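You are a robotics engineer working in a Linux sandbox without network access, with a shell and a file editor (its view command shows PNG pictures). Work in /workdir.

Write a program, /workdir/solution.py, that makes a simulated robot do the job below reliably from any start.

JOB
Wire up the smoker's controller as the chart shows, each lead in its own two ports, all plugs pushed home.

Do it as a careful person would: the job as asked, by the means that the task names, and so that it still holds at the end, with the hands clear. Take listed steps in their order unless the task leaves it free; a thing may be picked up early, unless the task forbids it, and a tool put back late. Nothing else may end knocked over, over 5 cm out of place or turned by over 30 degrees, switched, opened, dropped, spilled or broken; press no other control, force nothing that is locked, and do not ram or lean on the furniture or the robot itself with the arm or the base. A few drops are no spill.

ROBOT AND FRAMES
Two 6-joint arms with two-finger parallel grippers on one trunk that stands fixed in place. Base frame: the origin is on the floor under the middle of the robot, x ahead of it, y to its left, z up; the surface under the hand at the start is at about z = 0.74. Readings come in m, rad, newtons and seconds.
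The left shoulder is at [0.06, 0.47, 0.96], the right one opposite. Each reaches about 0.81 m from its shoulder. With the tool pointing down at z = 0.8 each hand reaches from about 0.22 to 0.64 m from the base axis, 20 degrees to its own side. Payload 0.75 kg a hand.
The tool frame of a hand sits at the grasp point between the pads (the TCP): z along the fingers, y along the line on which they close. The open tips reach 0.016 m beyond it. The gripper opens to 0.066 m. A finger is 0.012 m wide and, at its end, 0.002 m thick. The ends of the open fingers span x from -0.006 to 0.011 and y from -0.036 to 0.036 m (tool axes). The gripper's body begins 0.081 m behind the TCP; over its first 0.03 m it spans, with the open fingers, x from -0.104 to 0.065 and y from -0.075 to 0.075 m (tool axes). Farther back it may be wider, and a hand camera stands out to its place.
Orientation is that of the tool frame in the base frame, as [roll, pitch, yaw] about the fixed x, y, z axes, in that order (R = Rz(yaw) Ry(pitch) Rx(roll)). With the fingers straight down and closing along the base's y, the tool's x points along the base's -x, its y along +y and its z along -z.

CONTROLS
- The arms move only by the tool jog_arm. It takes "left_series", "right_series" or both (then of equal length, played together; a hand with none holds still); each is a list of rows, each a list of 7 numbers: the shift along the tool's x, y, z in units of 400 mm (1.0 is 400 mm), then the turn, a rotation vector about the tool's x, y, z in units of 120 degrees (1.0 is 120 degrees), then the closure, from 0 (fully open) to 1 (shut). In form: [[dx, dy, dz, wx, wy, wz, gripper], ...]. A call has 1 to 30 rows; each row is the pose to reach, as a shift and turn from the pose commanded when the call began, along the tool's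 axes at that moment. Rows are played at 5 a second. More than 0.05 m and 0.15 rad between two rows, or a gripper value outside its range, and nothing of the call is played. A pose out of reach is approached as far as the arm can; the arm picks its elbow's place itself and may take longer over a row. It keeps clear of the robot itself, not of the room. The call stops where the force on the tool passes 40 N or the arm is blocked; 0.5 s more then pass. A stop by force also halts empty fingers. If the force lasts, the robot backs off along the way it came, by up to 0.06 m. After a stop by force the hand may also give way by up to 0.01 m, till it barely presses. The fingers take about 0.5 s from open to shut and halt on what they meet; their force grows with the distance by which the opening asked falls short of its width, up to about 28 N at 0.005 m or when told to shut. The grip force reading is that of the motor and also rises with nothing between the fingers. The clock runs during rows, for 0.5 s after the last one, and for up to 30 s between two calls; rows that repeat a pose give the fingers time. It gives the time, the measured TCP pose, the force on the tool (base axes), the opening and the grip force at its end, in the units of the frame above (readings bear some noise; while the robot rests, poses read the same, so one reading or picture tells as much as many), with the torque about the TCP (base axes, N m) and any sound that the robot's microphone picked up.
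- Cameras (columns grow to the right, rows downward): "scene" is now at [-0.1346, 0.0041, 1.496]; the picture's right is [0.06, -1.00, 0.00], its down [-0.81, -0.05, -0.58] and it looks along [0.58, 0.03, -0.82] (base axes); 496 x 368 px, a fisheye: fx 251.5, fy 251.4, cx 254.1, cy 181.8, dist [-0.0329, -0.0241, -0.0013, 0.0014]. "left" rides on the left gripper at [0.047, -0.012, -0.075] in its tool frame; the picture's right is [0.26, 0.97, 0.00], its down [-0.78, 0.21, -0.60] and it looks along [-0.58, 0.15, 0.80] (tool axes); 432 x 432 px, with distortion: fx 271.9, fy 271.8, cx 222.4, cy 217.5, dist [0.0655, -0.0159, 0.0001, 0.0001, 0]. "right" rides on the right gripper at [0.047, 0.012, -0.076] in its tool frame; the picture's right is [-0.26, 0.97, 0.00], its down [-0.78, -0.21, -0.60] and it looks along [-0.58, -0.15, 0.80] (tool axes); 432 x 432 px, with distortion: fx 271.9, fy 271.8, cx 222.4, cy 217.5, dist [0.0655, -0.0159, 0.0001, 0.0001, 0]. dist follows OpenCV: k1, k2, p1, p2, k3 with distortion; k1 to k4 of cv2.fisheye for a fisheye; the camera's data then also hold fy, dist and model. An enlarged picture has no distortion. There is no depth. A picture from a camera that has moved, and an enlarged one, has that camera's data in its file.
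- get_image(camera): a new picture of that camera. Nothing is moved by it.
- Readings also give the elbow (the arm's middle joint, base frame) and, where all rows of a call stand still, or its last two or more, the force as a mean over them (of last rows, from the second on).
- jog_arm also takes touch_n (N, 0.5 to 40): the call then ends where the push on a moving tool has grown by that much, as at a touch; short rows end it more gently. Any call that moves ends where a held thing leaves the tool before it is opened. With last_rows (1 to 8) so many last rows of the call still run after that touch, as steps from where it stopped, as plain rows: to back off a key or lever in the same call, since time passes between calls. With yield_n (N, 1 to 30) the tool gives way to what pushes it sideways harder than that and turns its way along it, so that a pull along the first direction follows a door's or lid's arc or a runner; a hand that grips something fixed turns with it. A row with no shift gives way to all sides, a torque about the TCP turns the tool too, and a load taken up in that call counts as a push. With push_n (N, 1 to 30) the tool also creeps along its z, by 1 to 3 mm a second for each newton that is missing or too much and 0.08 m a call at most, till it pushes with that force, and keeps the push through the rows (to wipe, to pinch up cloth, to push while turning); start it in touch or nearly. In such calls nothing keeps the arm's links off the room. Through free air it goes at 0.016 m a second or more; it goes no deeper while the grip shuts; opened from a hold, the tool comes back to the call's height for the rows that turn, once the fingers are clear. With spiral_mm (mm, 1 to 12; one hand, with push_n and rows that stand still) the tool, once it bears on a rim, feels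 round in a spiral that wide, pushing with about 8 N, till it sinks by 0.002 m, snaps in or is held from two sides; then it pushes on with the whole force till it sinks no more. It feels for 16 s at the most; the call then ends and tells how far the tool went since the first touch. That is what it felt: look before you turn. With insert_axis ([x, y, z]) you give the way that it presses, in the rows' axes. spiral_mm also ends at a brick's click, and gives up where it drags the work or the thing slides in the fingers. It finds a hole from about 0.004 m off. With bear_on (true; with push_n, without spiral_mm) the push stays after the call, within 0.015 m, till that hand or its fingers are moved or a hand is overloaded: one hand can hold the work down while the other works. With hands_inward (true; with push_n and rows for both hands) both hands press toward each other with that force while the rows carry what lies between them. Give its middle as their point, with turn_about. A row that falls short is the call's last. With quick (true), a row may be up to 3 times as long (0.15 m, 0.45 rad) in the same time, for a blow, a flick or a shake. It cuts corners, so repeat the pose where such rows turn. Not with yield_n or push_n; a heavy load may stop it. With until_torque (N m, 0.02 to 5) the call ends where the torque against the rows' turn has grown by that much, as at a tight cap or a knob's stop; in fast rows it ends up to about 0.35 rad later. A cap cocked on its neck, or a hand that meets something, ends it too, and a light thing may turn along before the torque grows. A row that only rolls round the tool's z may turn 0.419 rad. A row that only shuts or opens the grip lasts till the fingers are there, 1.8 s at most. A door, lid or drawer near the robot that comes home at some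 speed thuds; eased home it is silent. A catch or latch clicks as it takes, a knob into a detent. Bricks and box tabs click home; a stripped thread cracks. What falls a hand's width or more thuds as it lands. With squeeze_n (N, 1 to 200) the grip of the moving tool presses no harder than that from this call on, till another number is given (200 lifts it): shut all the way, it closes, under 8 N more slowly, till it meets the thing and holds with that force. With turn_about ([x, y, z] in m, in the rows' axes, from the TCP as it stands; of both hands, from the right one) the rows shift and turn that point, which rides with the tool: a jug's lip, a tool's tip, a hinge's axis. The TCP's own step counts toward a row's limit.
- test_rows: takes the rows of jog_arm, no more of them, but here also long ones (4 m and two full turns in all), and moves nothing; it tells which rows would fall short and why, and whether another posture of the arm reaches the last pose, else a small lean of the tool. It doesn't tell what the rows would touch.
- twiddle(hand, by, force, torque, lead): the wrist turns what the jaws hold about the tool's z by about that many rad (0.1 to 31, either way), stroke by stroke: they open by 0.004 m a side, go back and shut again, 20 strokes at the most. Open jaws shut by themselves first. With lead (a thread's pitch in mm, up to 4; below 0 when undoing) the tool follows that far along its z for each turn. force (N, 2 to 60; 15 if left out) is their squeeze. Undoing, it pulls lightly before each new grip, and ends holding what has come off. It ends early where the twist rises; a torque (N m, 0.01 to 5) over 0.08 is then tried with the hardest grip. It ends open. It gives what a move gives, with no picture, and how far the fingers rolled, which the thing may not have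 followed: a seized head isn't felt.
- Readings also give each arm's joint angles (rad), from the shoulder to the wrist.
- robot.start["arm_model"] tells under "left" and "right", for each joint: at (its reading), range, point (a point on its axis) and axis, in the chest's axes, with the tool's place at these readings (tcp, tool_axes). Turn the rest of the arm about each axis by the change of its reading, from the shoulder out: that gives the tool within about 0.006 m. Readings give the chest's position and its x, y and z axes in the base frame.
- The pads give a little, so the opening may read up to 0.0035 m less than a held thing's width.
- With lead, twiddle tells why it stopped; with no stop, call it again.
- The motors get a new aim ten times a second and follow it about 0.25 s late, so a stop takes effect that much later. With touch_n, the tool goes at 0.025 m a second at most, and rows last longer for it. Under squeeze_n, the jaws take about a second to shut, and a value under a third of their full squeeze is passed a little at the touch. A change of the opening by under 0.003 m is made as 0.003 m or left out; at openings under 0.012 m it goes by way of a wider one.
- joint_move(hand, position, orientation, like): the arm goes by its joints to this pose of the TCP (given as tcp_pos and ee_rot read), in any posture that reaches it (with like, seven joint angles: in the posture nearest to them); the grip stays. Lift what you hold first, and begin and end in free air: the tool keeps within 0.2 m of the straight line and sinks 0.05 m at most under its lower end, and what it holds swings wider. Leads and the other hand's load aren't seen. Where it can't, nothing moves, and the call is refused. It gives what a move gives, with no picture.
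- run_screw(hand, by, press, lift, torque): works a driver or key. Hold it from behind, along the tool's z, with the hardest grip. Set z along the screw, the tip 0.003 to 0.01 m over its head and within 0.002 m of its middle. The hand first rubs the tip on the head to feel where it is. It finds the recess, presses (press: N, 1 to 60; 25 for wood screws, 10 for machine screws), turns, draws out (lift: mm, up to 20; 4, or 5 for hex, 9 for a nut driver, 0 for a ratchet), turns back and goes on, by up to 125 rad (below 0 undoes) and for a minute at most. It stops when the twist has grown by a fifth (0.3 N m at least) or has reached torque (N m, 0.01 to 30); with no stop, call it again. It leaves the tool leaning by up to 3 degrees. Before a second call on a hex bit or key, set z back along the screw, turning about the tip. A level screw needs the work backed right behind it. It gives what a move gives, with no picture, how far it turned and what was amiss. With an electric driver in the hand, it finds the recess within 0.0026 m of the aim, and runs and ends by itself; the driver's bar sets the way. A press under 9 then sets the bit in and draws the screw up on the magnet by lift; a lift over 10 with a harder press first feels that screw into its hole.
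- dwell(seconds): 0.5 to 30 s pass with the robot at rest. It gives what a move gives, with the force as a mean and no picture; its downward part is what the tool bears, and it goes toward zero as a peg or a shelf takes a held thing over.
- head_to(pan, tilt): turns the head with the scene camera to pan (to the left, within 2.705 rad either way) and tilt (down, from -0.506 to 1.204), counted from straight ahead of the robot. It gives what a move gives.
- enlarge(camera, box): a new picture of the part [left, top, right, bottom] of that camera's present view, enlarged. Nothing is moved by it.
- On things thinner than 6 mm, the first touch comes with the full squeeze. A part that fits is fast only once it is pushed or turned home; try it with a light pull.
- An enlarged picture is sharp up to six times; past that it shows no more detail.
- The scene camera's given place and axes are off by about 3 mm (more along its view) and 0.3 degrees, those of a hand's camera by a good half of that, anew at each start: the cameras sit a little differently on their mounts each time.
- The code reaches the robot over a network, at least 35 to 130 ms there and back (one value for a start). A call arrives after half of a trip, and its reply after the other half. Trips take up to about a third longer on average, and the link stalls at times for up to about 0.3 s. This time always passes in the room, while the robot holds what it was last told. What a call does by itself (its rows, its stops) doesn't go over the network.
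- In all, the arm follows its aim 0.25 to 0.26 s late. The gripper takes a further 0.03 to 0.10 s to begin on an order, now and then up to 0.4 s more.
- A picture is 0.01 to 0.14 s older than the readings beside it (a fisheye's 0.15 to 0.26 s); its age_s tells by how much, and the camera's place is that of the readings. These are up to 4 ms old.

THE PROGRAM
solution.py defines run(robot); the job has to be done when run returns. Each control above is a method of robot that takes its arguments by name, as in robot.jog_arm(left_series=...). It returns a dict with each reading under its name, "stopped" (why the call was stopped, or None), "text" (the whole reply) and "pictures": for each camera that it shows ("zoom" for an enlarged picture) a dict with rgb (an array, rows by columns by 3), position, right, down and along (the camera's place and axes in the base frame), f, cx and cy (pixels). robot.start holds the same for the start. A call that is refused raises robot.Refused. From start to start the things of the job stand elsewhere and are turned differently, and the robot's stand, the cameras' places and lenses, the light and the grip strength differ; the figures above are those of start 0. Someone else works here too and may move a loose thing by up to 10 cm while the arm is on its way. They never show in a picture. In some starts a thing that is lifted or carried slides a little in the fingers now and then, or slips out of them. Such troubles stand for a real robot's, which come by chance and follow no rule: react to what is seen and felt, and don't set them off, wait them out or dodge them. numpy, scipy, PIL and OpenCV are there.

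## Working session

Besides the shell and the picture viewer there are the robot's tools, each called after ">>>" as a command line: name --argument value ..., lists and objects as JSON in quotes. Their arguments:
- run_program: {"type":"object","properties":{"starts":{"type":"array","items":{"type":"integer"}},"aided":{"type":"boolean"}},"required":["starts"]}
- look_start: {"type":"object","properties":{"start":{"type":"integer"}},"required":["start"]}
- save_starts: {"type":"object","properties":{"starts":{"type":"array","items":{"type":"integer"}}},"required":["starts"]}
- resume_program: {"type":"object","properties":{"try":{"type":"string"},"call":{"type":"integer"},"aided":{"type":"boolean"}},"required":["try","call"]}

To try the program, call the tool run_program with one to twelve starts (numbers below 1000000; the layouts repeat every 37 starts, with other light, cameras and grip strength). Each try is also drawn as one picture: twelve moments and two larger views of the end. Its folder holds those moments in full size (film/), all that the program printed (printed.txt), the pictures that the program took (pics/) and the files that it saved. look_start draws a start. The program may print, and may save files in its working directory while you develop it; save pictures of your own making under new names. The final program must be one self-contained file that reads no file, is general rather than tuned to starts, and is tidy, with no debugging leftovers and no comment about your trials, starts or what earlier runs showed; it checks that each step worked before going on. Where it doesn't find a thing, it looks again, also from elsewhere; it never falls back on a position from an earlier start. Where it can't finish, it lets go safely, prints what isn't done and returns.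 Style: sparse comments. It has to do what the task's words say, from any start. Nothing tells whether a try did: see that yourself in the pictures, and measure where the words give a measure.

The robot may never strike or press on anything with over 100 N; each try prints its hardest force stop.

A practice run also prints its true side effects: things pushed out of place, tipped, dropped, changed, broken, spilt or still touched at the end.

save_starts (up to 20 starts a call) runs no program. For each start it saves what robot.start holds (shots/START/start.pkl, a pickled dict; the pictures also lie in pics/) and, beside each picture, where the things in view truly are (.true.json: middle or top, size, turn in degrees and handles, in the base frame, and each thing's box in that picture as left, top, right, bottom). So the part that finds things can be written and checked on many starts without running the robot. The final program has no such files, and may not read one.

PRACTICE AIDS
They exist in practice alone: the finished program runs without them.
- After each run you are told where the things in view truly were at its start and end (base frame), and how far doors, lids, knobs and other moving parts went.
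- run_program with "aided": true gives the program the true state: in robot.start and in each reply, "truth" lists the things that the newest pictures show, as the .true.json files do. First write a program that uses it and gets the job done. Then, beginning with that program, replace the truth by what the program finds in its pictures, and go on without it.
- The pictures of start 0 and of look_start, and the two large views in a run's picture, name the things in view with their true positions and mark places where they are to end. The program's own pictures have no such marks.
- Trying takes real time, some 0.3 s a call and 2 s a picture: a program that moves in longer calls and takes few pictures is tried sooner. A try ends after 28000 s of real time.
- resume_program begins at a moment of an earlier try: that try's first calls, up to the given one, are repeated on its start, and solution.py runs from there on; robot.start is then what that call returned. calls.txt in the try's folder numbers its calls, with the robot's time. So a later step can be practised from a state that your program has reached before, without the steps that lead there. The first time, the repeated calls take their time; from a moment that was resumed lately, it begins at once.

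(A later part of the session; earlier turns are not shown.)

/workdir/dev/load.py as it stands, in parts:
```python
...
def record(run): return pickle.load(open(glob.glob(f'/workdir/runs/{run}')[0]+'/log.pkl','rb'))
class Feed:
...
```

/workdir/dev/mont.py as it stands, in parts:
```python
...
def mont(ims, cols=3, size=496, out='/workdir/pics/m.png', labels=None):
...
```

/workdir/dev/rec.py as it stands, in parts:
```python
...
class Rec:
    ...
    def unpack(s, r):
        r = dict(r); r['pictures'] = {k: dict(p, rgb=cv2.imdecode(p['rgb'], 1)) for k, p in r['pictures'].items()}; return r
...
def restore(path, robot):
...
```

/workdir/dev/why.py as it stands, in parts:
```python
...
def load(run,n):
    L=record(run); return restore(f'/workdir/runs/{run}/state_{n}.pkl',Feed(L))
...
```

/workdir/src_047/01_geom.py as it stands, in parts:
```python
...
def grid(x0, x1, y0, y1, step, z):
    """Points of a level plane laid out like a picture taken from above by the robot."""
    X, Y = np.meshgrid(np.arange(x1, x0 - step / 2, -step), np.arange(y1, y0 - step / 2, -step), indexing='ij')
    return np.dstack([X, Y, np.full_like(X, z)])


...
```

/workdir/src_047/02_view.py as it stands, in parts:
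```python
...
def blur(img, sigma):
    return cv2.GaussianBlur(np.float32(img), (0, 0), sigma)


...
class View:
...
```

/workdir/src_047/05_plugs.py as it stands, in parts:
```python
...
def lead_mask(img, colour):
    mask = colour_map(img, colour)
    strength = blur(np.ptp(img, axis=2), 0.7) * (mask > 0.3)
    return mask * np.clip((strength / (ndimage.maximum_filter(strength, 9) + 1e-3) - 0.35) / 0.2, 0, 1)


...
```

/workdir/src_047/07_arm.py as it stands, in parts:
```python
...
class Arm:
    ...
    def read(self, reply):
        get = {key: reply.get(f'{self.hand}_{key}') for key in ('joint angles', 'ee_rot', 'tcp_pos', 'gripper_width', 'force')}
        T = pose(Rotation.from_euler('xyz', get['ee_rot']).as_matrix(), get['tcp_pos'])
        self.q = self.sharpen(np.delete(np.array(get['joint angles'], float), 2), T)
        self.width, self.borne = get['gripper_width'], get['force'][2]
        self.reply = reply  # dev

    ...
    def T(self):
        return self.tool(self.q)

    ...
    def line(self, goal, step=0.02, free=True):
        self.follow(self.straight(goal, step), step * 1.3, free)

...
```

```bash
cd /workdir && cat src/05_plugs.py && cat src/02_view.py | sed -n 1,94p; ls dev; cat dev/main.py
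```

```text
# Plugs

RADIUS, BODY, RELIEF = 0.0075, 0.028, 0.01
LYING, CABLE = TABLE + RADIUS, TABLE + 0.003
COLOURS = {'red': (-1, 12, 0.35), 'orange': (22, 8, 0.5), 'yellow': (50, 9, 0.42),
           'green': (130, 35, 0.22), 'blue': (221, 16, 0.35), 'purple': (266, 24, 0.25)}


def white_point(rgb):
    px = rgb.reshape(-1, 3).astype(np.float32)
    px = px[(px.min(1) > 30) & (px.max(1) < 245)]
    return np.median(px / px.mean(1, keepdims=True), 0)


def colour_map(rgb, colour):
    hue, width, least = COLOURS[colour]
    h, s, v = cv2.split(cv2.cvtColor(blur(rgb, 0.7) / 255, cv2.COLOR_RGB2HSV))
    off = np.abs((h - hue + 180) % 360 - 180)
    return np.clip((width - off) / 3 + 0.5, 0, 1) * np.clip((s - least) / 0.12 + 0.5, 0, 1) * np.clip(s * v / 0.025 - 0.7, 0, 1)


class Plug:
    def __init__(self, colour, centre, axis, fit=0.0):
        self.colour, self.centre, self.axis, self.fit = colour, np.array(centre, float), unit(axis), fit

    @property
    def face(self):
        return self.centre + self.axis * BODY / 2

    def moved(self, T):
        return Plug(self.colour, apply(T, self.centre), T[:3, :3] @ self.axis, self.fit)

    def rims(self):
        u, v = across(self.axis)
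        a = np.linspace(0, 2 * np.pi, 36, endpoint=False)[:, None]
        ring = np.cos(a) * u + np.sin(a) * v
        return np.vstack([self.face - self.axis * s + ring * (0.99 * RADIUS - r)
                          for s, r in ((0, 0), (BODY - 0.001, 0), (BODY, 0.001))])


def resting(plug, pin):
    """How far a plug is from lying on the table, flat or propped on its pin."""
    sine, cosine = plug.axis[2], norm(plug.axis[:2])
    height = max(RADIUS * cosine + BODY / 2 * (np.hypot(sine, 0.03) - 0.03), 0.002 * cosine - (BODY / 2 + pin) * sine)
    off = np.array([(plug.centre[2] - TABLE - height) / 0.001, sine / 0.1])
    return np.sign(off) * np.sqrt(np.log1p(off ** 2))


def plug_patterns():
    """What a lying plug looks like from above at 1 mm a cell, for every turn."""
    cells = grid(-0.03, 0.03, -0.03, 0.03, 0.001, 0)
    out = []
    for turn in rad(np.arange(0, 360, 6)):
        ahead, aside = np.moveaxis(cells @ rz(turn), 2, 0)[:2]
        s, t = np.abs(ahead), np.abs(aside)
        body = (s < 0.0135) & (t > 0.003) & (t < 0.007)
        tail = (ahead < -0.016) & (s < 0.027) & (t < 0.0025)
        flanks = (s < 0.0135) & (t > 0.0085) & (t < 0.0125)
        nose = (ahead > 0.016) & (s < 0.025) & (t < 0.006)
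        shoulders = (ahead < -0.017) & (s < 0.027) & (t > 0.0055) & (t < 0.009)
        parts = ((body, 0.85), (tail, 0.15), (flanks, -0.5), (nose, -0.25), (shoulders, -0.1))
        out.append((turn, np.float32(sum(w * m / m.sum() for m, w in parts))))
    return out


PATTERNS = plug_patterns()


def lead_mask(img, colour):
    mask = colour_map(img, colour)
    strength = blur(np.ptp(img, axis=2), 0.7) * (mask > 0.3)
    return mask * np.clip((strength / (ndimage.maximum_filter(strength, 9) + 1e-3) - 0.35) / 0.2, 0, 1)


def spot_plugs(mask, cells, colour):
    """Plugs in a colour mask of a level plane sampled at 1 mm, the clearest first."""
    mask = np.pad(blur(mask, 0.8), 38)
    thick, found = blur(mask, 4.5), []
    for r, c in np.argwhere((thick == ndimage.maximum_filter(thick, 9)) & (thick > 0.5)):
        crop = mask[max(r - 38, 0):r + 39, max(c - 38, 0):c + 39]
        if crop.shape != (77, 77):
            continue
        scores = [cv2.matchTemplate(crop, pattern, cv2.TM_CCORR) for _, pattern in PATTERNS]
        k = int(np.argmax([s.max() for s in scores]))
        dr, dc = np.unravel_index(scores[k].argmax(), scores[k].shape)
        centre = cells[0, 0] - np.array([r + dr - 46, c + dc - 46, 0]) * 0.001
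        found.append(Plug(colour, centre, heading(PATTERNS[k][0]), scores[k].max()))
    kept = []
    for p in sorted(found, key=lambda p: -p.fit):
        if p.fit > 0.56 and all(norm(p.centre - k.centre) > 0.015 for k in kept):
            kept.append(p)
    return kept


def crossings_under(masks, colour):
    """How many times other leads break this one's mask by lying over it."""
    others = ndimage.binary_dilation(np.max([m for c, m in masks.items() if c != colour], 0) > 0.4, iterations=3)
    labels, _ = ndimage.label(masks[colour] > 0.35, np.ones((3, 3)))
    parts = [k for k in np.unique(labels[others]) if k and np.sum(labels == k) > 30]
    return max(len(parts) - 1, 0)


def outline(uv):
    order = cv2.convexHull(np.float32(uv), returnPoints=False).ravel()
    edges = np.roll(uv[order], -1, 0) - uv[order]
    order, edges = order[norm(edges, axis=1) > 1e-3], edges[norm(edges, axis=1) > 1e-3]
    normals = edges[:, ::-1] * [1, -1] / norm(edges, axis=1, keepdims=True)
    return order, edges, normals * np.sign(np.sum(normals * (uv[order] - uv.mean(0))))


def beyond(uv, pts):
    """How far pixels lie outside the convex outline of others."""
    order, _, normals = outline(uv)
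    return (pts @ normals.T - (normals * uv[order]).sum(1)).max(1)


def plug_edges(view, plug, mask, rivals, img, reach):
    """The body's edges near its outline, but for those against other leads, which may lie in front of it."""
    rims = plug.rims()
    uv = view.project(rims)
    order, edges, normals = outline(uv)
    length = np.r_[0, np.cumsum(norm(edges, axis=1))]
    at = np.linspace(0, length[-1], 160, endpoint=False)
    k = np.searchsorted(length, at, 'right') - 1
    t = ((at - length[k]) / (length[k + 1] - length[k]))[:, None]
    pts, normals = uv[order[k]] + edges[k] * t, normals[k]
    scale = view.f / norm(plug.centre - view.eye)
    stride = max(0.5, scale * 0.00005)
    steps = np.arange(-1, 1.001, 1 / (round(max(reach * scale, 2) / stride) + 5))
    steps = steps / (steps[1] - steps[0]) * stride
    lines = np.float32(pts[:, None] + normals[:, None] * steps[:, None])
    inner, outer, colours = (cv2.remap(a, lines, None, cv2.INTER_LINEAR) for a in (mask, rivals, img))
    change = norm(colours[:, 7:-3] - colours[:, 3:-7], axis=2)
    score = np.sqrt(change) * np.clip(2 * (inner[:, :-10] - inner[:, 10:]), 0, 1)
    j = np.clip(score.argmax(1), 1, score.shape[1] - 2)
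    a, b, c = (score[np.arange(len(j)), j + d] for d in (-1, 0, 1))
    offset = steps[5 + j] + stride * np.clip(0.5 * (a - c) / np.minimum(a - 2 * b + c, -1e-9), -1, 1)
    tail = plug.centre - plug.axis * BODY / 2
    u, v = across(plug.axis)
    neck = view.project(np.array([tail - plug.axis * s + 0.0048 * (np.cos(a) * u + np.sin(a) * v)
                                  for s in (-0.002, RELIEF) for a in np.arange(0, 6.2, 0.52)]))
    ok = (b > 2.5) & view.inside(lines).all(1) & (beyond(neck, pts) > 0) & (outer[np.arange(len(j)), j + 10] < 0.5)
    return (pts + normals * offset[:, None])[ok]


def fit_plug(view, plug, prior, reaches=(0.004, 0.002, 0.0008, 0.0005), among_leads=True):
    """Lay the body's outline on the picture; the result's fit is the share of it that is seen."""
    view.masks = view.masks or {colour: colour_map(view.rgb / view.white, colour) for colour in COLOURS}
    mask, img = view.masks[plug.colour], blur(view.rgb, 0.7)
    rivals = np.max([other for colour, other in view.masks.items() if colour != plug.colour], 0) * among_leads
    u, v = across(plug.axis)
    scale = view.f / norm(plug.centre - view.eye)

    def varied(x):
        return Plug(plug.colour, plug.centre + x[:3], plug.axis + u * x[3] + v * x[4])

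    x = np.zeros(5)
    for reach in reaches:
        edge = plug_edges(view, varied(x), mask, rivals, img, reach)
        if len(edge) < 30:
            return Plug(plug.colour, plug.centre, plug.axis, 0.0)
        sigma = 0.3 + scale * (0.0001 + 0.1 * reach)

        def misfit(x):
            off = beyond(view.project(varied(x).rims()), edge) / sigma
            return np.r_[np.sign(off) * np.sqrt(np.log1p(off ** 2)) * 0.5, prior(varied(x))]

        x = least_squares(misfit, x, x_scale=[0.001] * 3 + [0.03] * 2, max_nfev=15).x
    result = varied(x)
    view.dbg = edge
    result.fit = np.sum(np.abs(beyond(view.project(result.rims()), edge)) < 0.6 + scale * 0.0003) / 160
    return result


# Pictures

def gray(rgb):
    return rgb.astype(np.float32) @ np.float32([0.3, 0.5, 0.2])


def blur(img, sigma):
    return cv2.GaussianBlur(np.float32(img), (0, 0), sigma)


def summit(score):
    """The highest value of a map, with its column and row to a fraction of a cell."""
    r, c = np.unravel_index(np.argmax(score), score.shape)
    if not (0 < r < score.shape[0] - 1 and 0 < c < score.shape[1] - 1):
        return 0.0, np.array([c, r], float)
    s = score[r - 1:r + 2, c - 1:c + 2].astype(float)
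    mixed = (s[2, 2] + s[0, 0] - s[0, 2] - s[2, 0]) / 4
    H = np.array([[s[1, 0] + s[1, 2] - 2 * s[1, 1] - 1e-9, mixed], [mixed, s[0, 1] + s[2, 1] - 2 * s[1, 1] - 1e-9]])
    step = np.linalg.lstsq(H, [(s[1, 0] - s[1, 2]) / 2, (s[0, 1] - s[2, 1]) / 2], rcond=None)[0]
    return s[1, 1], np.array([c, r]) + np.clip(step, -1, 1)


class View:
    def __init__(self, pic):
        self.rgb = np.ascontiguousarray(pic['rgb'])
        self.size = np.array(self.rgb.shape[1::-1])
        self.given = frame(pic['along'], np.array(pic['right'], float), pic['position'])
        self.T = self.given
        self.K = np.array([[pic['f'], 0, pic['cx']], [0, pic.get('fy', pic['f']), pic['cy']], [0, 0, 1.0]])
        self.f = self.K[0, 0]
        self.dist = np.zeros(5) if pic.get('dist') is None else np.array(pic['dist'], float)
        self.fish = pic.get('model') == 'fisheye'
        self.masks = None

    @property
    def eye(self):
        return self.T[:3, 3]

    def project(self, pts, T=None):
        p = apply(inv(self.T if T is None else T), pts)
        xy = p[..., :2] / np.maximum(p[..., 2:], 1e-4)
        r2 = (xy ** 2).sum(-1, keepdims=True)
        if self.fish:
            r = np.sqrt(r2) + 1e-12
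            t = np.arctan(r)
            xy = xy * t * (1 + sum(k * t ** (2 * i + 2) for i, k in enumerate(self.dist))) / r
        else:
            r2 = np.minimum(r2, 2.0)
            xy = xy * (1 + self.dist[0] * r2 + self.dist[1] * r2 ** 2)
        return xy * self.K.diagonal()[:2] + self.K[:2, 2]

    def sights(self, uv):
        undo = cv2.fisheye.undistortPoints if self.fish else cv2.undistortPoints
        xy = undo(np.array(uv, float).reshape(-1, 1, 2), self.K, self.dist).reshape(np.shape(uv))
        return np.concatenate([xy, np.ones_like(xy[..., :1])], -1)

    def rays(self, uv):
        d = self.sights(uv) @ self.T[:3, :3].T
        return d / norm(d, axis=-1, keepdims=True)

    def on_plane(self, uv, z):
        d = self.rays(uv)
        return self.eye + d * (z - self.eye[2]) / np.minimum(d[..., 2:], -1e-3)

    def behind(self, point, z):
        """The place at this height that shows where the point does."""
        return self.eye + (point - self.eye) * (z - self.eye[2]) / (point[..., 2:] - self.eye[2])

    def inside(self, uv, border=0):
        return ((uv >= border) & (uv <= self.size - 1 - border)).all(-1)

    def sample(self, pts, img=None):
        uv = np.clip(self.project(pts), -99, 9999).astype(np.float32)
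        return cv2.remap(self.rgb if img is None else img, uv, None, cv2.INTER_LINEAR), self.inside(uv)

    def box(self, pts, pad=0):
        """The square part of the picture that holds these points."""
        uv = self.project(np.reshape(pts, (-1, 3)))
        half = min((uv.max(0) - uv.min(0)).max() / 2 + pad, self.size.min() / 2 - 1)
        mid = np.clip((uv.max(0) + uv.min(0)) / 2, half, self.size - 1 - half)
        return [float(v) for v in np.r_[mid - half, mid + half]]


def mosaic(views, pts):
    out, best = np.zeros(pts.shape, np.float32), np.zeros(pts.shape[:2])
    for v in views:
        img, ok = v.sample(pts)
        uv = v.project(pts)
        weight = ok * v.f * (1 + np.minimum(uv, v.size - 1 - uv).min(-1) / 500)
        out[weight > best] = img[weight > best]
        best = np.maximum(best, weight)
    return out, best > 0

adopt.py
arm.py
ba.py
base.py
build.sh
cal5.pkl
cal5b.pkl
calls.py
cart.py
chk_shift.py
e1.py
e2.py
e3.py
e4.py
e5.py
e6.py
ed.py
ev.py
events.py
exp_shift.py
final.py
h_020_0.pkl
h_020_11.pkl
h_020_2.pkl
h_020_5.pkl
h_020_7.pkl
h_020_9.pkl
h_021_1.pkl
h_021_10.pkl
h_021_6.pkl
h_023_74.pkl
h_023_75.pkl
h_023_76.pkl
h_023_77.pkl
h_023_78.pkl
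h_023_79.pkl
h_023_80.pkl
h_023_81.pkl
h_023_82.pkl
h_023_83.pkl
h_023_84.pkl
h_023_85.pkl
harvest.py
hole.py
ih.py
insp.py
kin.py
layouts.pkl
load.py
main.py
main_rake.py
mid.py
mock.py
mont.py
order.py
p2.py
pick.py
plot.py
ports.py
probe.py
pushes.py
rec.py
rows.py
show.py
stalls.py
stats2.py
stats3.py
stats4.py
stats5.py
su.py
sum.sh
t.py
t2.py
tl.py
trail.py
virt.py
virt2.py
vis.py
w2.py
w3.py
w4.py
w5.py
watch.py
wbuild.sh
why.py
wview.py
x1.py
x2.py
x3.py
x4.py
zones.py
import sys
RESUME = None
def run(robot):
    rec = Rec(robot); job = None
    try:
        if RESUME:
            rec.n0 = RESUME[1]
            job = restore(f'/workdir/runs/{RESUME[0]}/state_{RESUME[1]}.pkl', rec)
        else:
            job = Job(rec)
            job.prepare()
        job.wire()
        print('DONE')
    except Trouble as t:
        print('GAVE UP', t); job.let_go(); job.report()
    finally:
        rec.save()
        print('\n' * 2100 * (sys.exc_info()[0] is None))
```

```bash
cd /workdir && cat dev/su.py | head -50; cat dev/rec.py | head -70; cat dev/load.py; ls runs | tail -40; nproc
```

```text
def setup(robot):
    b = Bot2.__new__(Bot2)
    b.robot, b.log, b.arm, b.grip = robot, [], {}, {'left': 0.0, 'right': 0.0}
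    b.r = robot.start if 'left_tcp_pos' in robot.start else robot.dwell(seconds=0.5)
    b.arm = {h: Arm(b, h) for h in SIDE}
    import pickle
    K = np.array([[271.9, 0, 222.4], [0, 271.8, 217.5], [0, 0, 1]])
    class C: pass
    c = C(); c.K = K; c.dist = np.array([0.0655, -0.0159, 0, 0, 0]); c.fish = False
    b.cam0 = {h: c for h in SIDE}
    b.mount = {'left': np.array([[0.2555, -0.7755, -0.5772, 0.0472], [0.9667, 0.2045, 0.153, -0.0123], [-0.001, -0.597, 0.802, -0.0756], [0, 0, 0, 1]]),
               'right': np.array([[-0.2555, -0.7755, -0.5772, 0.0472], [0.9667, -0.2045, -0.153, 0.0123], [0.001, -0.597, 0.802, -0.0761], [0, 0, 0, 1]])}
    b.arm['left'].offset = np.radians([-0.15, 0.57, -1.09, 0.18, -0.06, 1.91])
    b.arm['right'].offset = np.radians([2.26, 0.12, 0.24, -5.3, -2.68, 6.34])
    for h in SIDE:
        w = b.r[h + '_gripper_width']
        b.arm[h].grip = 1.0 if b.r[h + '_gripper_force'] > 10 else float(np.clip(1 - w / 0.066, 0, 1))
    return b


def run(robot):
    b = setup(robot)
    try:
        go(b, robot)
    finally:
        b.save()

# ---- dev only: recording and replay
import pickle as _pk, os as _os
class Rec:
    n0 = 0
    def __init__(s, robot, replay=None, upto=0):
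        s.robot, s.Refused, s.log, s.queue = robot, getattr(robot, 'Refused', KeyError), [], []
        if replay:
            old = _pk.load(open(replay, 'rb'))
            s.log.append(old[0]); s.start = s.unpack(old[0][2]); s.queue = old[1:1 + upto]
        else:
            s.start = robot.start; s.log.append(('start', {}, s.pack(robot.start)))
    def pack(s, r):
        r = dict(r); r['pictures'] = {k: dict(p, rgb=cv2.imencode('.png', p['rgb'])[1]) for k, p in r.get('pictures', {}).items()}; return r
    def unpack(s, r):
        r = dict(r); r['pictures'] = {k: dict(p, rgb=cv2.imdecode(p['rgb'], 1)) for k, p in r['pictures'].items()}; return r
    def __getattr__(s, name):
        def call(**k):
            if s.queue:
                e = s.queue.pop(0); assert e[0] == name, ('replay mismatch', len(s.log), e[0], name)
                s.log.append(e); return s.unpack(e[2])
            if s.robot is None: raise SystemExit('end of replay')
            r = getattr(s.robot, name)(**k); s.log.append((name, k, s.pack(r))); return r
        return call
    @property
    def n(s): return len(s.log) - 1 + s.n0
    def save(s): _pk.dump(s.log, open('log.pkl', 'wb'))
def say(*a):
    print(*[np.array2string(np.asarray(x, float), precision=4 if np.abs(x).max() < 2 else 1, suppress_small=True, max_line_width=200).replace('  ', ' ') if isinstance(x, (np.ndarray, list, float, np.floating)) else x for x in a], flush=True)
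_MINE = ('Job', 'Arm', 'Board', 'Room', 'View', 'Plug', 'Grip', 'Move')
class _Save(_pk.Pickler):
    def persistent_id(s, o):
        if isinstance(o, Rec): return 'ROBOT'
        if isinstance(o, type) and o.__name__ in _MINE: return o.__name__
def mark(job):
    if not isinstance(job.robot, Rec) or job.robot.robot is None: return
    n = max(i for i, e in enumerate(job.robot.log) if e[0] in ('jog_arm', 'dwell', 'head_to', 'start')) + job.robot.n0
    if n > globals().get('STOP', 10**6): raise Trouble('stop')
    sheets = job.board.sheets; job.board.sheets = {z: np.uint8(np.round(v)) for z, v in sheets.items()}
    keep, job.mishaps = job.mishaps, None
    with open(f'state_{n}.pkl', 'wb') as f: _Save(f).dump(job)
    job.mishaps = keep
    job.board.sheets = sheets; print('MARK', n, 't', round(job.robot.log[n - job.robot.n0][2].get('time', 0)), flush=True)
def restore(path, robot):
    class _Load(_pk.Unpickler):
        def persistent_load(s, k): return robot if k == 'ROBOT' else globals()[k]
    job = _Load(open(path, 'rb')).load(); job.board.sheets = {z: np.float32(v) for z, v in job.board.sheets.items()}
    job.mishaps = (Trouble, robot.Refused, ValueError, cv2.error)
    for k, v in dict(raked=[], sought=[], sighted=[], seatings=[0] * 12, heights={}, pressed=[]).items(): job.__dict__.setdefault(k, v)
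    if isinstance(job.sighted, dict): job.sighted = list(job.sighted.values())
    for a in job.arms.values(): a.__dict__.setdefault('upset', False)
    return job
import sys, pickle, glob, time; sys.path.insert(0,'/workdir/dev')
from mont import mont
for _f in sorted(glob.glob('/workdir/src/0*.py')): exec(compile(open(_f).read(),_f,'exec'))
np.set_printoptions(precision=4,suppress=True,linewidth=170)
exec(open('/workdir/dev/rec.py').read())
def record(run): return pickle.load(open(glob.glob(f'/workdir/runs/{run}')[0]+'/log.pkl','rb'))
class Feed:
    "serves the recorded reply number i to whatever is asked"
    def __init__(s,L): s.L=L; s.start=Rec.unpack(s,L[0][2]); s.i=0
    def __getattr__(s,n): return lambda **k: Rec.unpack(s,s.L[s.i][2])
def hand_view(job,i):
    L=job.robot.L; arm=job.arms[L[i][1]['camera']]
    j=max(k for k in range(i) if 'left_tcp_pos' in L[k][2]); arm.read(L[j][2]); job.robot.i=i
    return arm.look() if L[i][0]=='get_image' else arm.look(np.array([[0,0,0.]]))
def replay_board(run):
    L=record(run); rec=Rec(None,glob.glob(f'/workdir/runs/{run}')[0]+'/log.pkl',10**6); job=Job(rec); job.find_board()
    job.robot=Feed(L)
    for a in job.arms.values(): a.robot=job.robot
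    return job,L
def old_board(s):
    L=record(f'011_start{s}'); wide=View(L[0]['pic']); white=white_point(wide.rgb)
    V=[View(e['pic']) for e in L]
    b=Board(spot_board(wide)[1],V[1:4])
    for v in V: v.white=white; v.T=v.given@b.camera_error
    return b,V,L
def harvested(pattern,kind):
    out=[]
    for f in sorted(glob.glob(f'/workdir/dev/h_{pattern}.pkl')):
        for e in pickle.load(open(f,'rb')):
            if e['kind']==kind:
                v=View.__new__(View); v.__dict__.update(e['view']); v.masks=None; e['view']=v; e['run']=f.split('h_')[1][:-4]
                e['given']=Plug(*e['given']); e['seen']=e['seen'] and Plug(*e['seen']); out.append(e)
    return out
041_start121
042_start148
042_start151
042_start153
042_start157
042_start158
042_start166
042_start167
042_start168
042_start169
042_start170
042_start171
042_start205
043_start157
044_start157
045_start157
046_start150
046_start160
046_start161
046_start163
046_start164
046_start185
046_start190
046_start194
046_start201
046_start204
046_start207
046_start242
047_start149
047_start152
047_start154
047_start155
047_start156
047_start159
047_start162
047_start165
047_start198
047_start203
047_start227
047_start231
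2
```

```bash
cd /workdir && cat > dev/y1.py <<'EOF'
exec(open('/workdir/dev/load.py').read())
L=record('047_start203'); F=Feed(L); job=restore('/workdir/runs/047_start203/state_1014.pkl',F)
print('white',job.white)
ims=[]
for i in (931,932,933,976,977,978,1018,1019,1020,1068,1180,337):
    F.i=i; v=View(Rec.unpack(F,L[i][2])['pictures']['zoom']); 
    img=v.rgb/job.white
    h,s,val=cv2.split(cv2.cvtColor(blur(img,0.7)/255,cv2.COLOR_RGB2HSV))
    m=(np.abs(h-50)<15)&(s>0.2)&(val>0.8)
    er=cv2.erode(np.uint8(m),np.ones((5,5)))>0
    if er.sum()>20: print(i,er.sum(),'h',np.percentile(h[er],[5,25,50,75,95]),'s',np.percentile(s[er],[5,25,50,75,95]),'rgb',np.median(v.rgb[er],0), 'table', np.median(v.rgb[300:340,100:300].reshape(-1,3),0))
    ims+= [v.rgb, np.uint8(np.dstack([lead_mask(img,'yellow')*255]*3))]
mont(ims[10:12]+ims[16:22],4,400)
EOF
python3 dev/y1.py
```

```text
white [1.0722 1.006  0.9194]
931 37 h [36.4842 36.8745 37.4122 37.5496 37.8689] s [0.4128 0.418  0.4222 0.4284 0.4378] rgb [231. 181. 114.] table [164. 158. 150.]
932 794 h [36.2209 36.9174 37.2656 37.7352 39.6425] s [0.4006 0.4195 0.4348 0.4493 0.4694] rgb [241. 188. 116.] table [185. 178. 169.]
933 503 h [36.8162 37.2032 37.5569 38.0441 39.2122] s [0.4014 0.4131 0.4229 0.435  0.4644] rgb [245. 192. 120.] table [187. 180. 171.]
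976 36 h [36.5869 36.8564 37.1143 37.4192 37.8521] s [0.4109 0.4196 0.4231 0.4245 0.4376] rgb [230. 181. 113.] table [164. 158. 150.]
977 816 h [36.3657 37.1895 38.4405 52.7356 59.3355] s [0.4043 0.4294 0.4647 0.689  0.7519] rgb [248. 196. 107.] table [185. 178. 169.]
978 345 h [36.6267 36.9769 37.3668 38.0585 42.4191] s [0.4144 0.4231 0.4306 0.442  0.4924] rgb [244. 191. 118.] table [187. 180. 171.]
1018 36 h [36.7528 37.0592 37.1027 37.3353 37.7206] s [0.4081 0.4162 0.4238 0.4269 0.432 ] rgb [231. 182. 113.] table [164. 158. 150.]
1019 913 h [36.4853 37.1506 38.1954 50.5726 58.8093] s [0.4011 0.4205 0.4585 0.6618 0.7543] rgb [250. 198. 109.] table [185. 178. 169.]
1020 427 h [36.6813 37.1256 37.4015 37.8735 39.7555] s [0.4087 0.4173 0.4275 0.443  0.4887] rgb [245. 193. 120.] table [186. 179. 170.]
1068 455 h [36.6417 37.0881 37.4293 38.0654 55.6547] s [0.4081 0.4177 0.428  0.4479 0.7497] rgb [247. 194. 119.] table [186. 179. 170.]
1180 393 h [36.6436 37.1741 37.4477 37.9103 39.5405] s [0.4065 0.4146 0.4247 0.4369 0.4819] rgb [247. 194. 121.] table [187. 180. 171.]
337 233 h [37.0823 55.7316 57.8124 59.64   60.8036] s [0.4205 0.6775 0.712  0.7572 0.7864] rgb [255. 233.  63.] table [164. 158. 150.]
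```

View /workdir/pics/m.png

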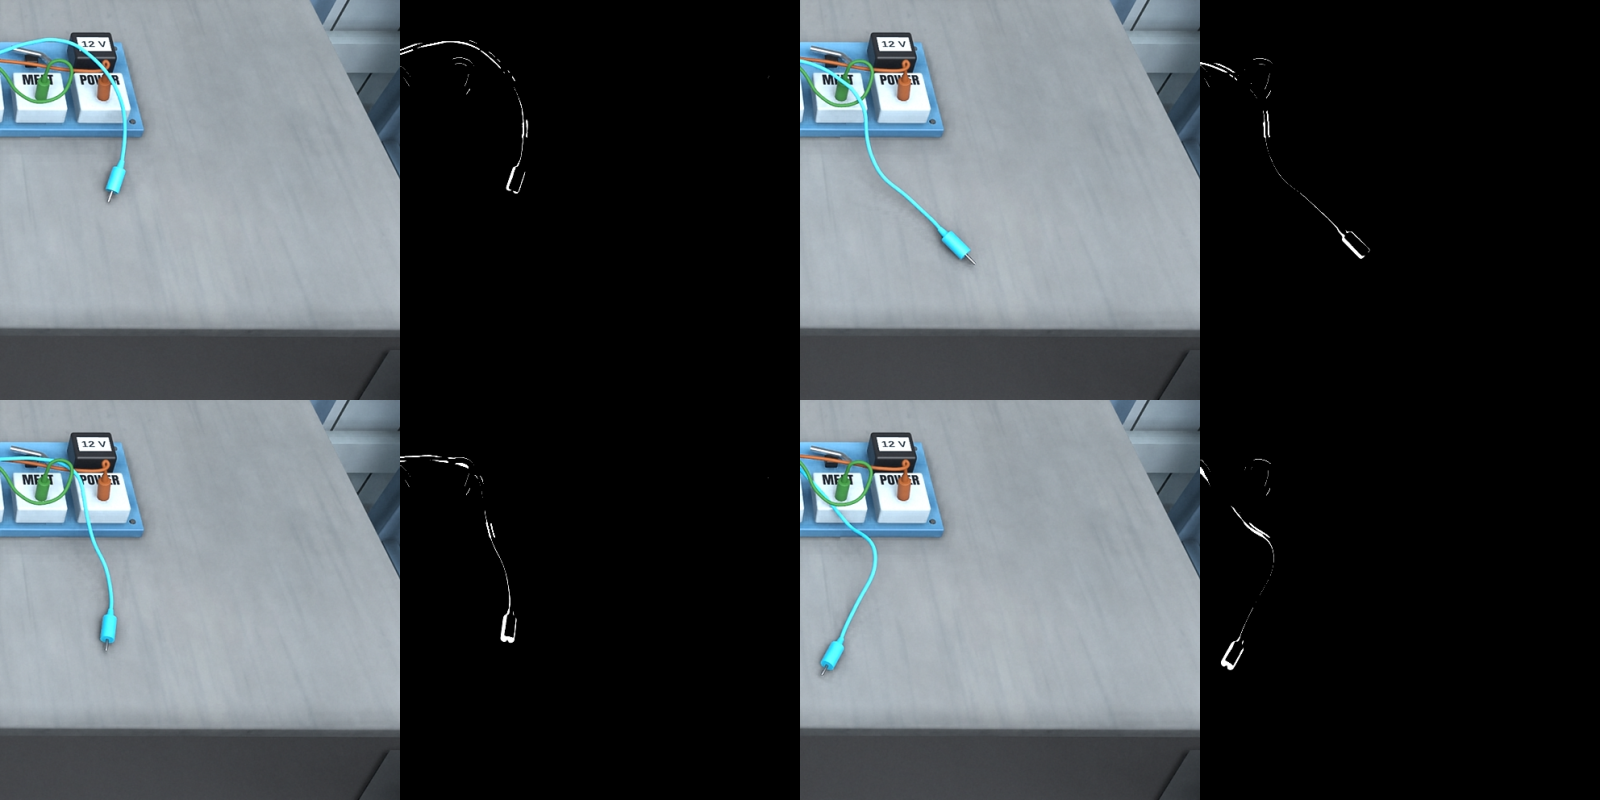

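```bash
cd /workdir && grep -n "colour_map\|lead_mask\|\.white" src/*.py | cut -c1-190; cat > dev/y2.py <<'EOF'
exec(open('/workdir/dev/load.py').read())
import os
out=[]
for d in sorted(glob.glob('/workdir/runs/04[2678]_start*')):
    if not os.path.exists(d+'/log.pkl'): continue
    L=pickle.load(open(d+'/log.pkl','rb')); F=Feed(L)
    st=sorted(int(f.split('_')[-1][:-4]) for f in glob.glob(d+'/state_*.pkl'))
    for n in st[:1]+st[2:3]+st[5:6]+st[8:9]:
        job=restore(f'{d}/state_{n}.pkl',F)
        idx=[i for i in range(n+1,min(n+8,len(L))) if L[i][0]=='enlarge' and L[i][1]['camera']=='scene'][:6]
        if len(idx)<6: continue
        out.append(dict(run=d.split('/')[-1],n=n,pics=[L[i][2]['pictures']['zoom'] for i in idx],white=job.white))
pickle.dump(out,open('/workdir/dev/surveys.pkl','wb')); print(len(out))
EOF
time python3 dev/y2.py
```

```text
src/05_plugs.py:16:def colour_map(rgb, colour):
src/05_plugs.py:70:def lead_mask(img, colour):
src/05_plugs.py:71:    mask = colour_map(img, colour)
src/05_plugs.py:149:    view.masks = view.masks or {colour: colour_map(view.rgb / view.white, colour) for colour in COLOURS}
src/06_chart.py:10:        mask = colour_map(view.rgb / view.white, colour) > 0.5
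src/07_arm.py:20:        self.white = white_point(self.lens.rgb)
src/07_arm.py:68:        view.T, view.white = self.camera(view.q), self.white
src/09_job.py:36:            self.white = white_point(view.rgb)
src/09_job.py:39:        view.white = self.white
src/09_job.py:132:        img = mosaic(views, cells)[0] / views[0].white
src/09_job.py:134:        masks = {colour: lead_mask(img, colour) for colour in COLOURS}
src/09_job.py:175:            img = view.sample(cells, blur(view.rgb, 0.0004 * view.f / norm(middle - view.eye)))[0] / view.white
src/09_job.py:176:            found += spot_plugs(lead_mask(img, plug.colour), cells, plug.colour)
144
real	0m4.790s
user	0m2.198s
sys	0m2.430s
```

```bash
cd /workdir && cat > dev/y3.py <<'EOF'
exec(open('/workdir/dev/load.py').read())
S=pickle.load(open('/workdir/dev/surveys.pkl','rb'))
import matplotlib; matplotlib.use('Agg'); import matplotlib.pyplot as plt
H=[np.zeros((120,50)),np.zeros((120,50))]
seen=set(); rows=[]
for e in S:
    if e['run'] in seen: continue
    seen.add(e['run']); c=[0,0]
    for p in e['pics'][3:]:
        rgb=cv2.imdecode(p['rgb'],1); img=rgb/e['white']
        h,s,v=cv2.split(cv2.cvtColor(blur(img,0.7)/255,cv2.COLOR_RGB2HSV))
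        h=(h+20)%360
        clip=blur(rgb[...,0],0.7)>248
        m=cv2.erode(np.uint8((s>0.3)&(v>0.3)),np.ones((3,3)))>0
        for k in (0,1):
            mm=m&(clip==k)&(h<120)
            H[k]+=np.histogram2d(h[mm],s[mm],[120,50],[[0,120],[0,1]])[0]
        y=m&(h>62)&(h<95)&(s>0.55); o=m&(h>34)&(h<60)&(s>0.62)
        c[0]+=np.array([y.sum(),(y&clip).sum(),(y&(h>79)).sum()]); c[1]+=np.array([o.sum(),(o&clip).sum(),(o&(h>50)).sum()])
    print(e['run'],e['white'],c[0],c[1])
f,ax=plt.subplots(2,1,figsize=(14,11))
for k in (0,1): ax[k].imshow(np.log1p(H[k].T),origin='lower',extent=[-20,100,0,1],aspect='auto'); ax[k].set_xticks(range(-20,101,5)); ax[k].grid(alpha=.3)
plt.savefig('/workdir/pics/m.png')
EOF
time python3 dev/y3.py
```

```text
Traceback (most recent call last):
  File "/workdir/dev/y3.py", line 3, in <module>
    import matplotlib; matplotlib.use('Agg'); import matplotlib.pyplot as plt
    ^^^^^^^^^^^^^^^^^
ModuleNotFoundError: No module named 'matplotlib'

real	0m0.836s
user	0m0.729s
sys	0m0.214s
```

View /workdir/pics/m.png

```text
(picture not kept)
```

```bash
cd /workdir && python3 - <<'EOF'
s=open('dev/y3.py').read()
s=s.replace("import matplotlib; matplotlib.use('Agg'); import matplotlib.pyplot as plt\n","")
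s=s[:s.index('f,ax=')]+'''
out=[]
for k in (0,1):
    a=np.log1p(H[k].T[::-1]); a=cv2.applyColorMap(cv2.resize(np.uint8(255*a/a.max()),None,fx=10,fy=8,interpolation=cv2.INTER_NEAREST),cv2.COLORMAP_JET)
    for h in range(-20,100,10): cv2.line(a,((h+20)*10,0),((h+20)*10,400),(255,255,255),1); cv2.putText(a,str(h),((h+20)*10+2,390),0,0.5,(255,255,255),1)
    for s in range(1,10): cv2.line(a,(0,400-s*40),(1200,400-s*40),(200,200,200),1); cv2.putText(a,str(s/10),(2,398-s*40),0,0.4,(255,255,255),1)
    out.append(a)
cv2.imwrite('/workdir/pics/m.png',np.vstack(out))
'''
open('dev/y3.py','w').write(s)
EOF
time python3 dev/y3.py
```

```text
042_start148 [0.9767 1.0147 1.0064] [2487    0    0] [2943    0  245]
042_start151 [1.0909 1.     0.9089] [2373    6    0] [2498    0  163]
042_start153 [1.028  1.0024 0.9673] [2426    0    0] [2829    0  236]
042_start157 [0.9924 0.9932 1.0118] [2217  266    0] [2777  115  264]
042_start158 [1.0562 1.0113 0.9315] [2659    0    0] [2952    0  227]
042_start166 [1.0099 1.0096 0.9777] [2438    0    0] [2365    0  120]
042_start167 [1.0843 1.     0.9143] [2542    0    0] [2949    0  265]
042_start168 [1.0119 1.0127 0.974 ] [2427    0    0] [2840    0  236]
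042_start169 [1.0548 1.002  0.9412] [2401  168    0] [2605  164  235]
042_start170 [1.0865 0.9877 0.9235] [2197  898   37] [2819  465  313]
042_start171 [1.0447 1.007  0.9463] [2327    0    0] [2678    0  141]
042_start205 [1.043  1.0032 0.9519] [2446    6    0] [2973    0  245]
046_start150 [1.0349 1.0155 0.9483] [2427    0    0] [2337    0  229]
046_start160 [1.0189 0.9862 0.9922] [2251    7    0] [2277    0  270]
046_start161 [1.0749 0.9932 0.9291] [1853  766  541] [2214  465  640]
046_start163 [1.0165 0.9898 0.9904] [2398  161    0] [2537   53  248]
046_start164 [1.027  1.0059 0.9652] [2417    0    0] [3066    0  149]
046_start185 [1.014  1.0112 0.9726] [2421  586    0] [2822  233  278]
046_start190 [1.0182 1.0042 0.976 ] [2409    0    0] [2704    0  231]
046_start194 [1.0179 0.9871 0.9916] [2413    0    0] [2468    0  126]
046_start201 [1.0512 1.     0.9457] [2476    0    0] [3207    0  203]
046_start204 [0.9586 1.0124 1.0258] [2315    0    0] [2332    0   74]
046_start207 [1.0547 1.0068 0.9356] [2485    0    0] [2293    0   66]
046_start242 [1.0326 1.0164 0.9493] [2438    0    0] [2882    0  229]
047_start149 [1.0466 1.     0.9509] [2649   37    0] [2855   14  267]
047_start152 [1.0076 1.     0.9906] [2462    0    0] [2814    2  288]
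047_start154 [1.0173 1.0223 0.959 ] [2311    0    0] [2371    0  121]
047_start155 [0.9983 1.0208 0.9794] [2660    0    0] [2818    0  220]
047_start156 [1.0358 1.0073 0.9556] [2380    0    0] [2914    0  221]
047_start159 [1.0306 1.0105 0.9565] [1347    0    0] [2285    0  317]
047_start162 [1.0512 1.0054 0.9422] [2460    0    0] [2753    0  238]
047_start165 [1.0345 1.0059 0.9588] [2692    0    0] [2936    0  172]
047_start198 [1.0382 1.0026 0.9571] [2214    0    0] [2904    0  215]
047_start203 [1.0722 1.006  0.9194] [1460  853  786] [1608  456  752]
047_start227 [1.0484 1.0137 0.935 ] [2418  265    0] [2206  113  112]
047_start231 [1.0513 1.0053 0.9421] [2147    0    0] [2523    0  249]
real	0m1.914s
user	0m1.879s
sys	0m0.243s
```

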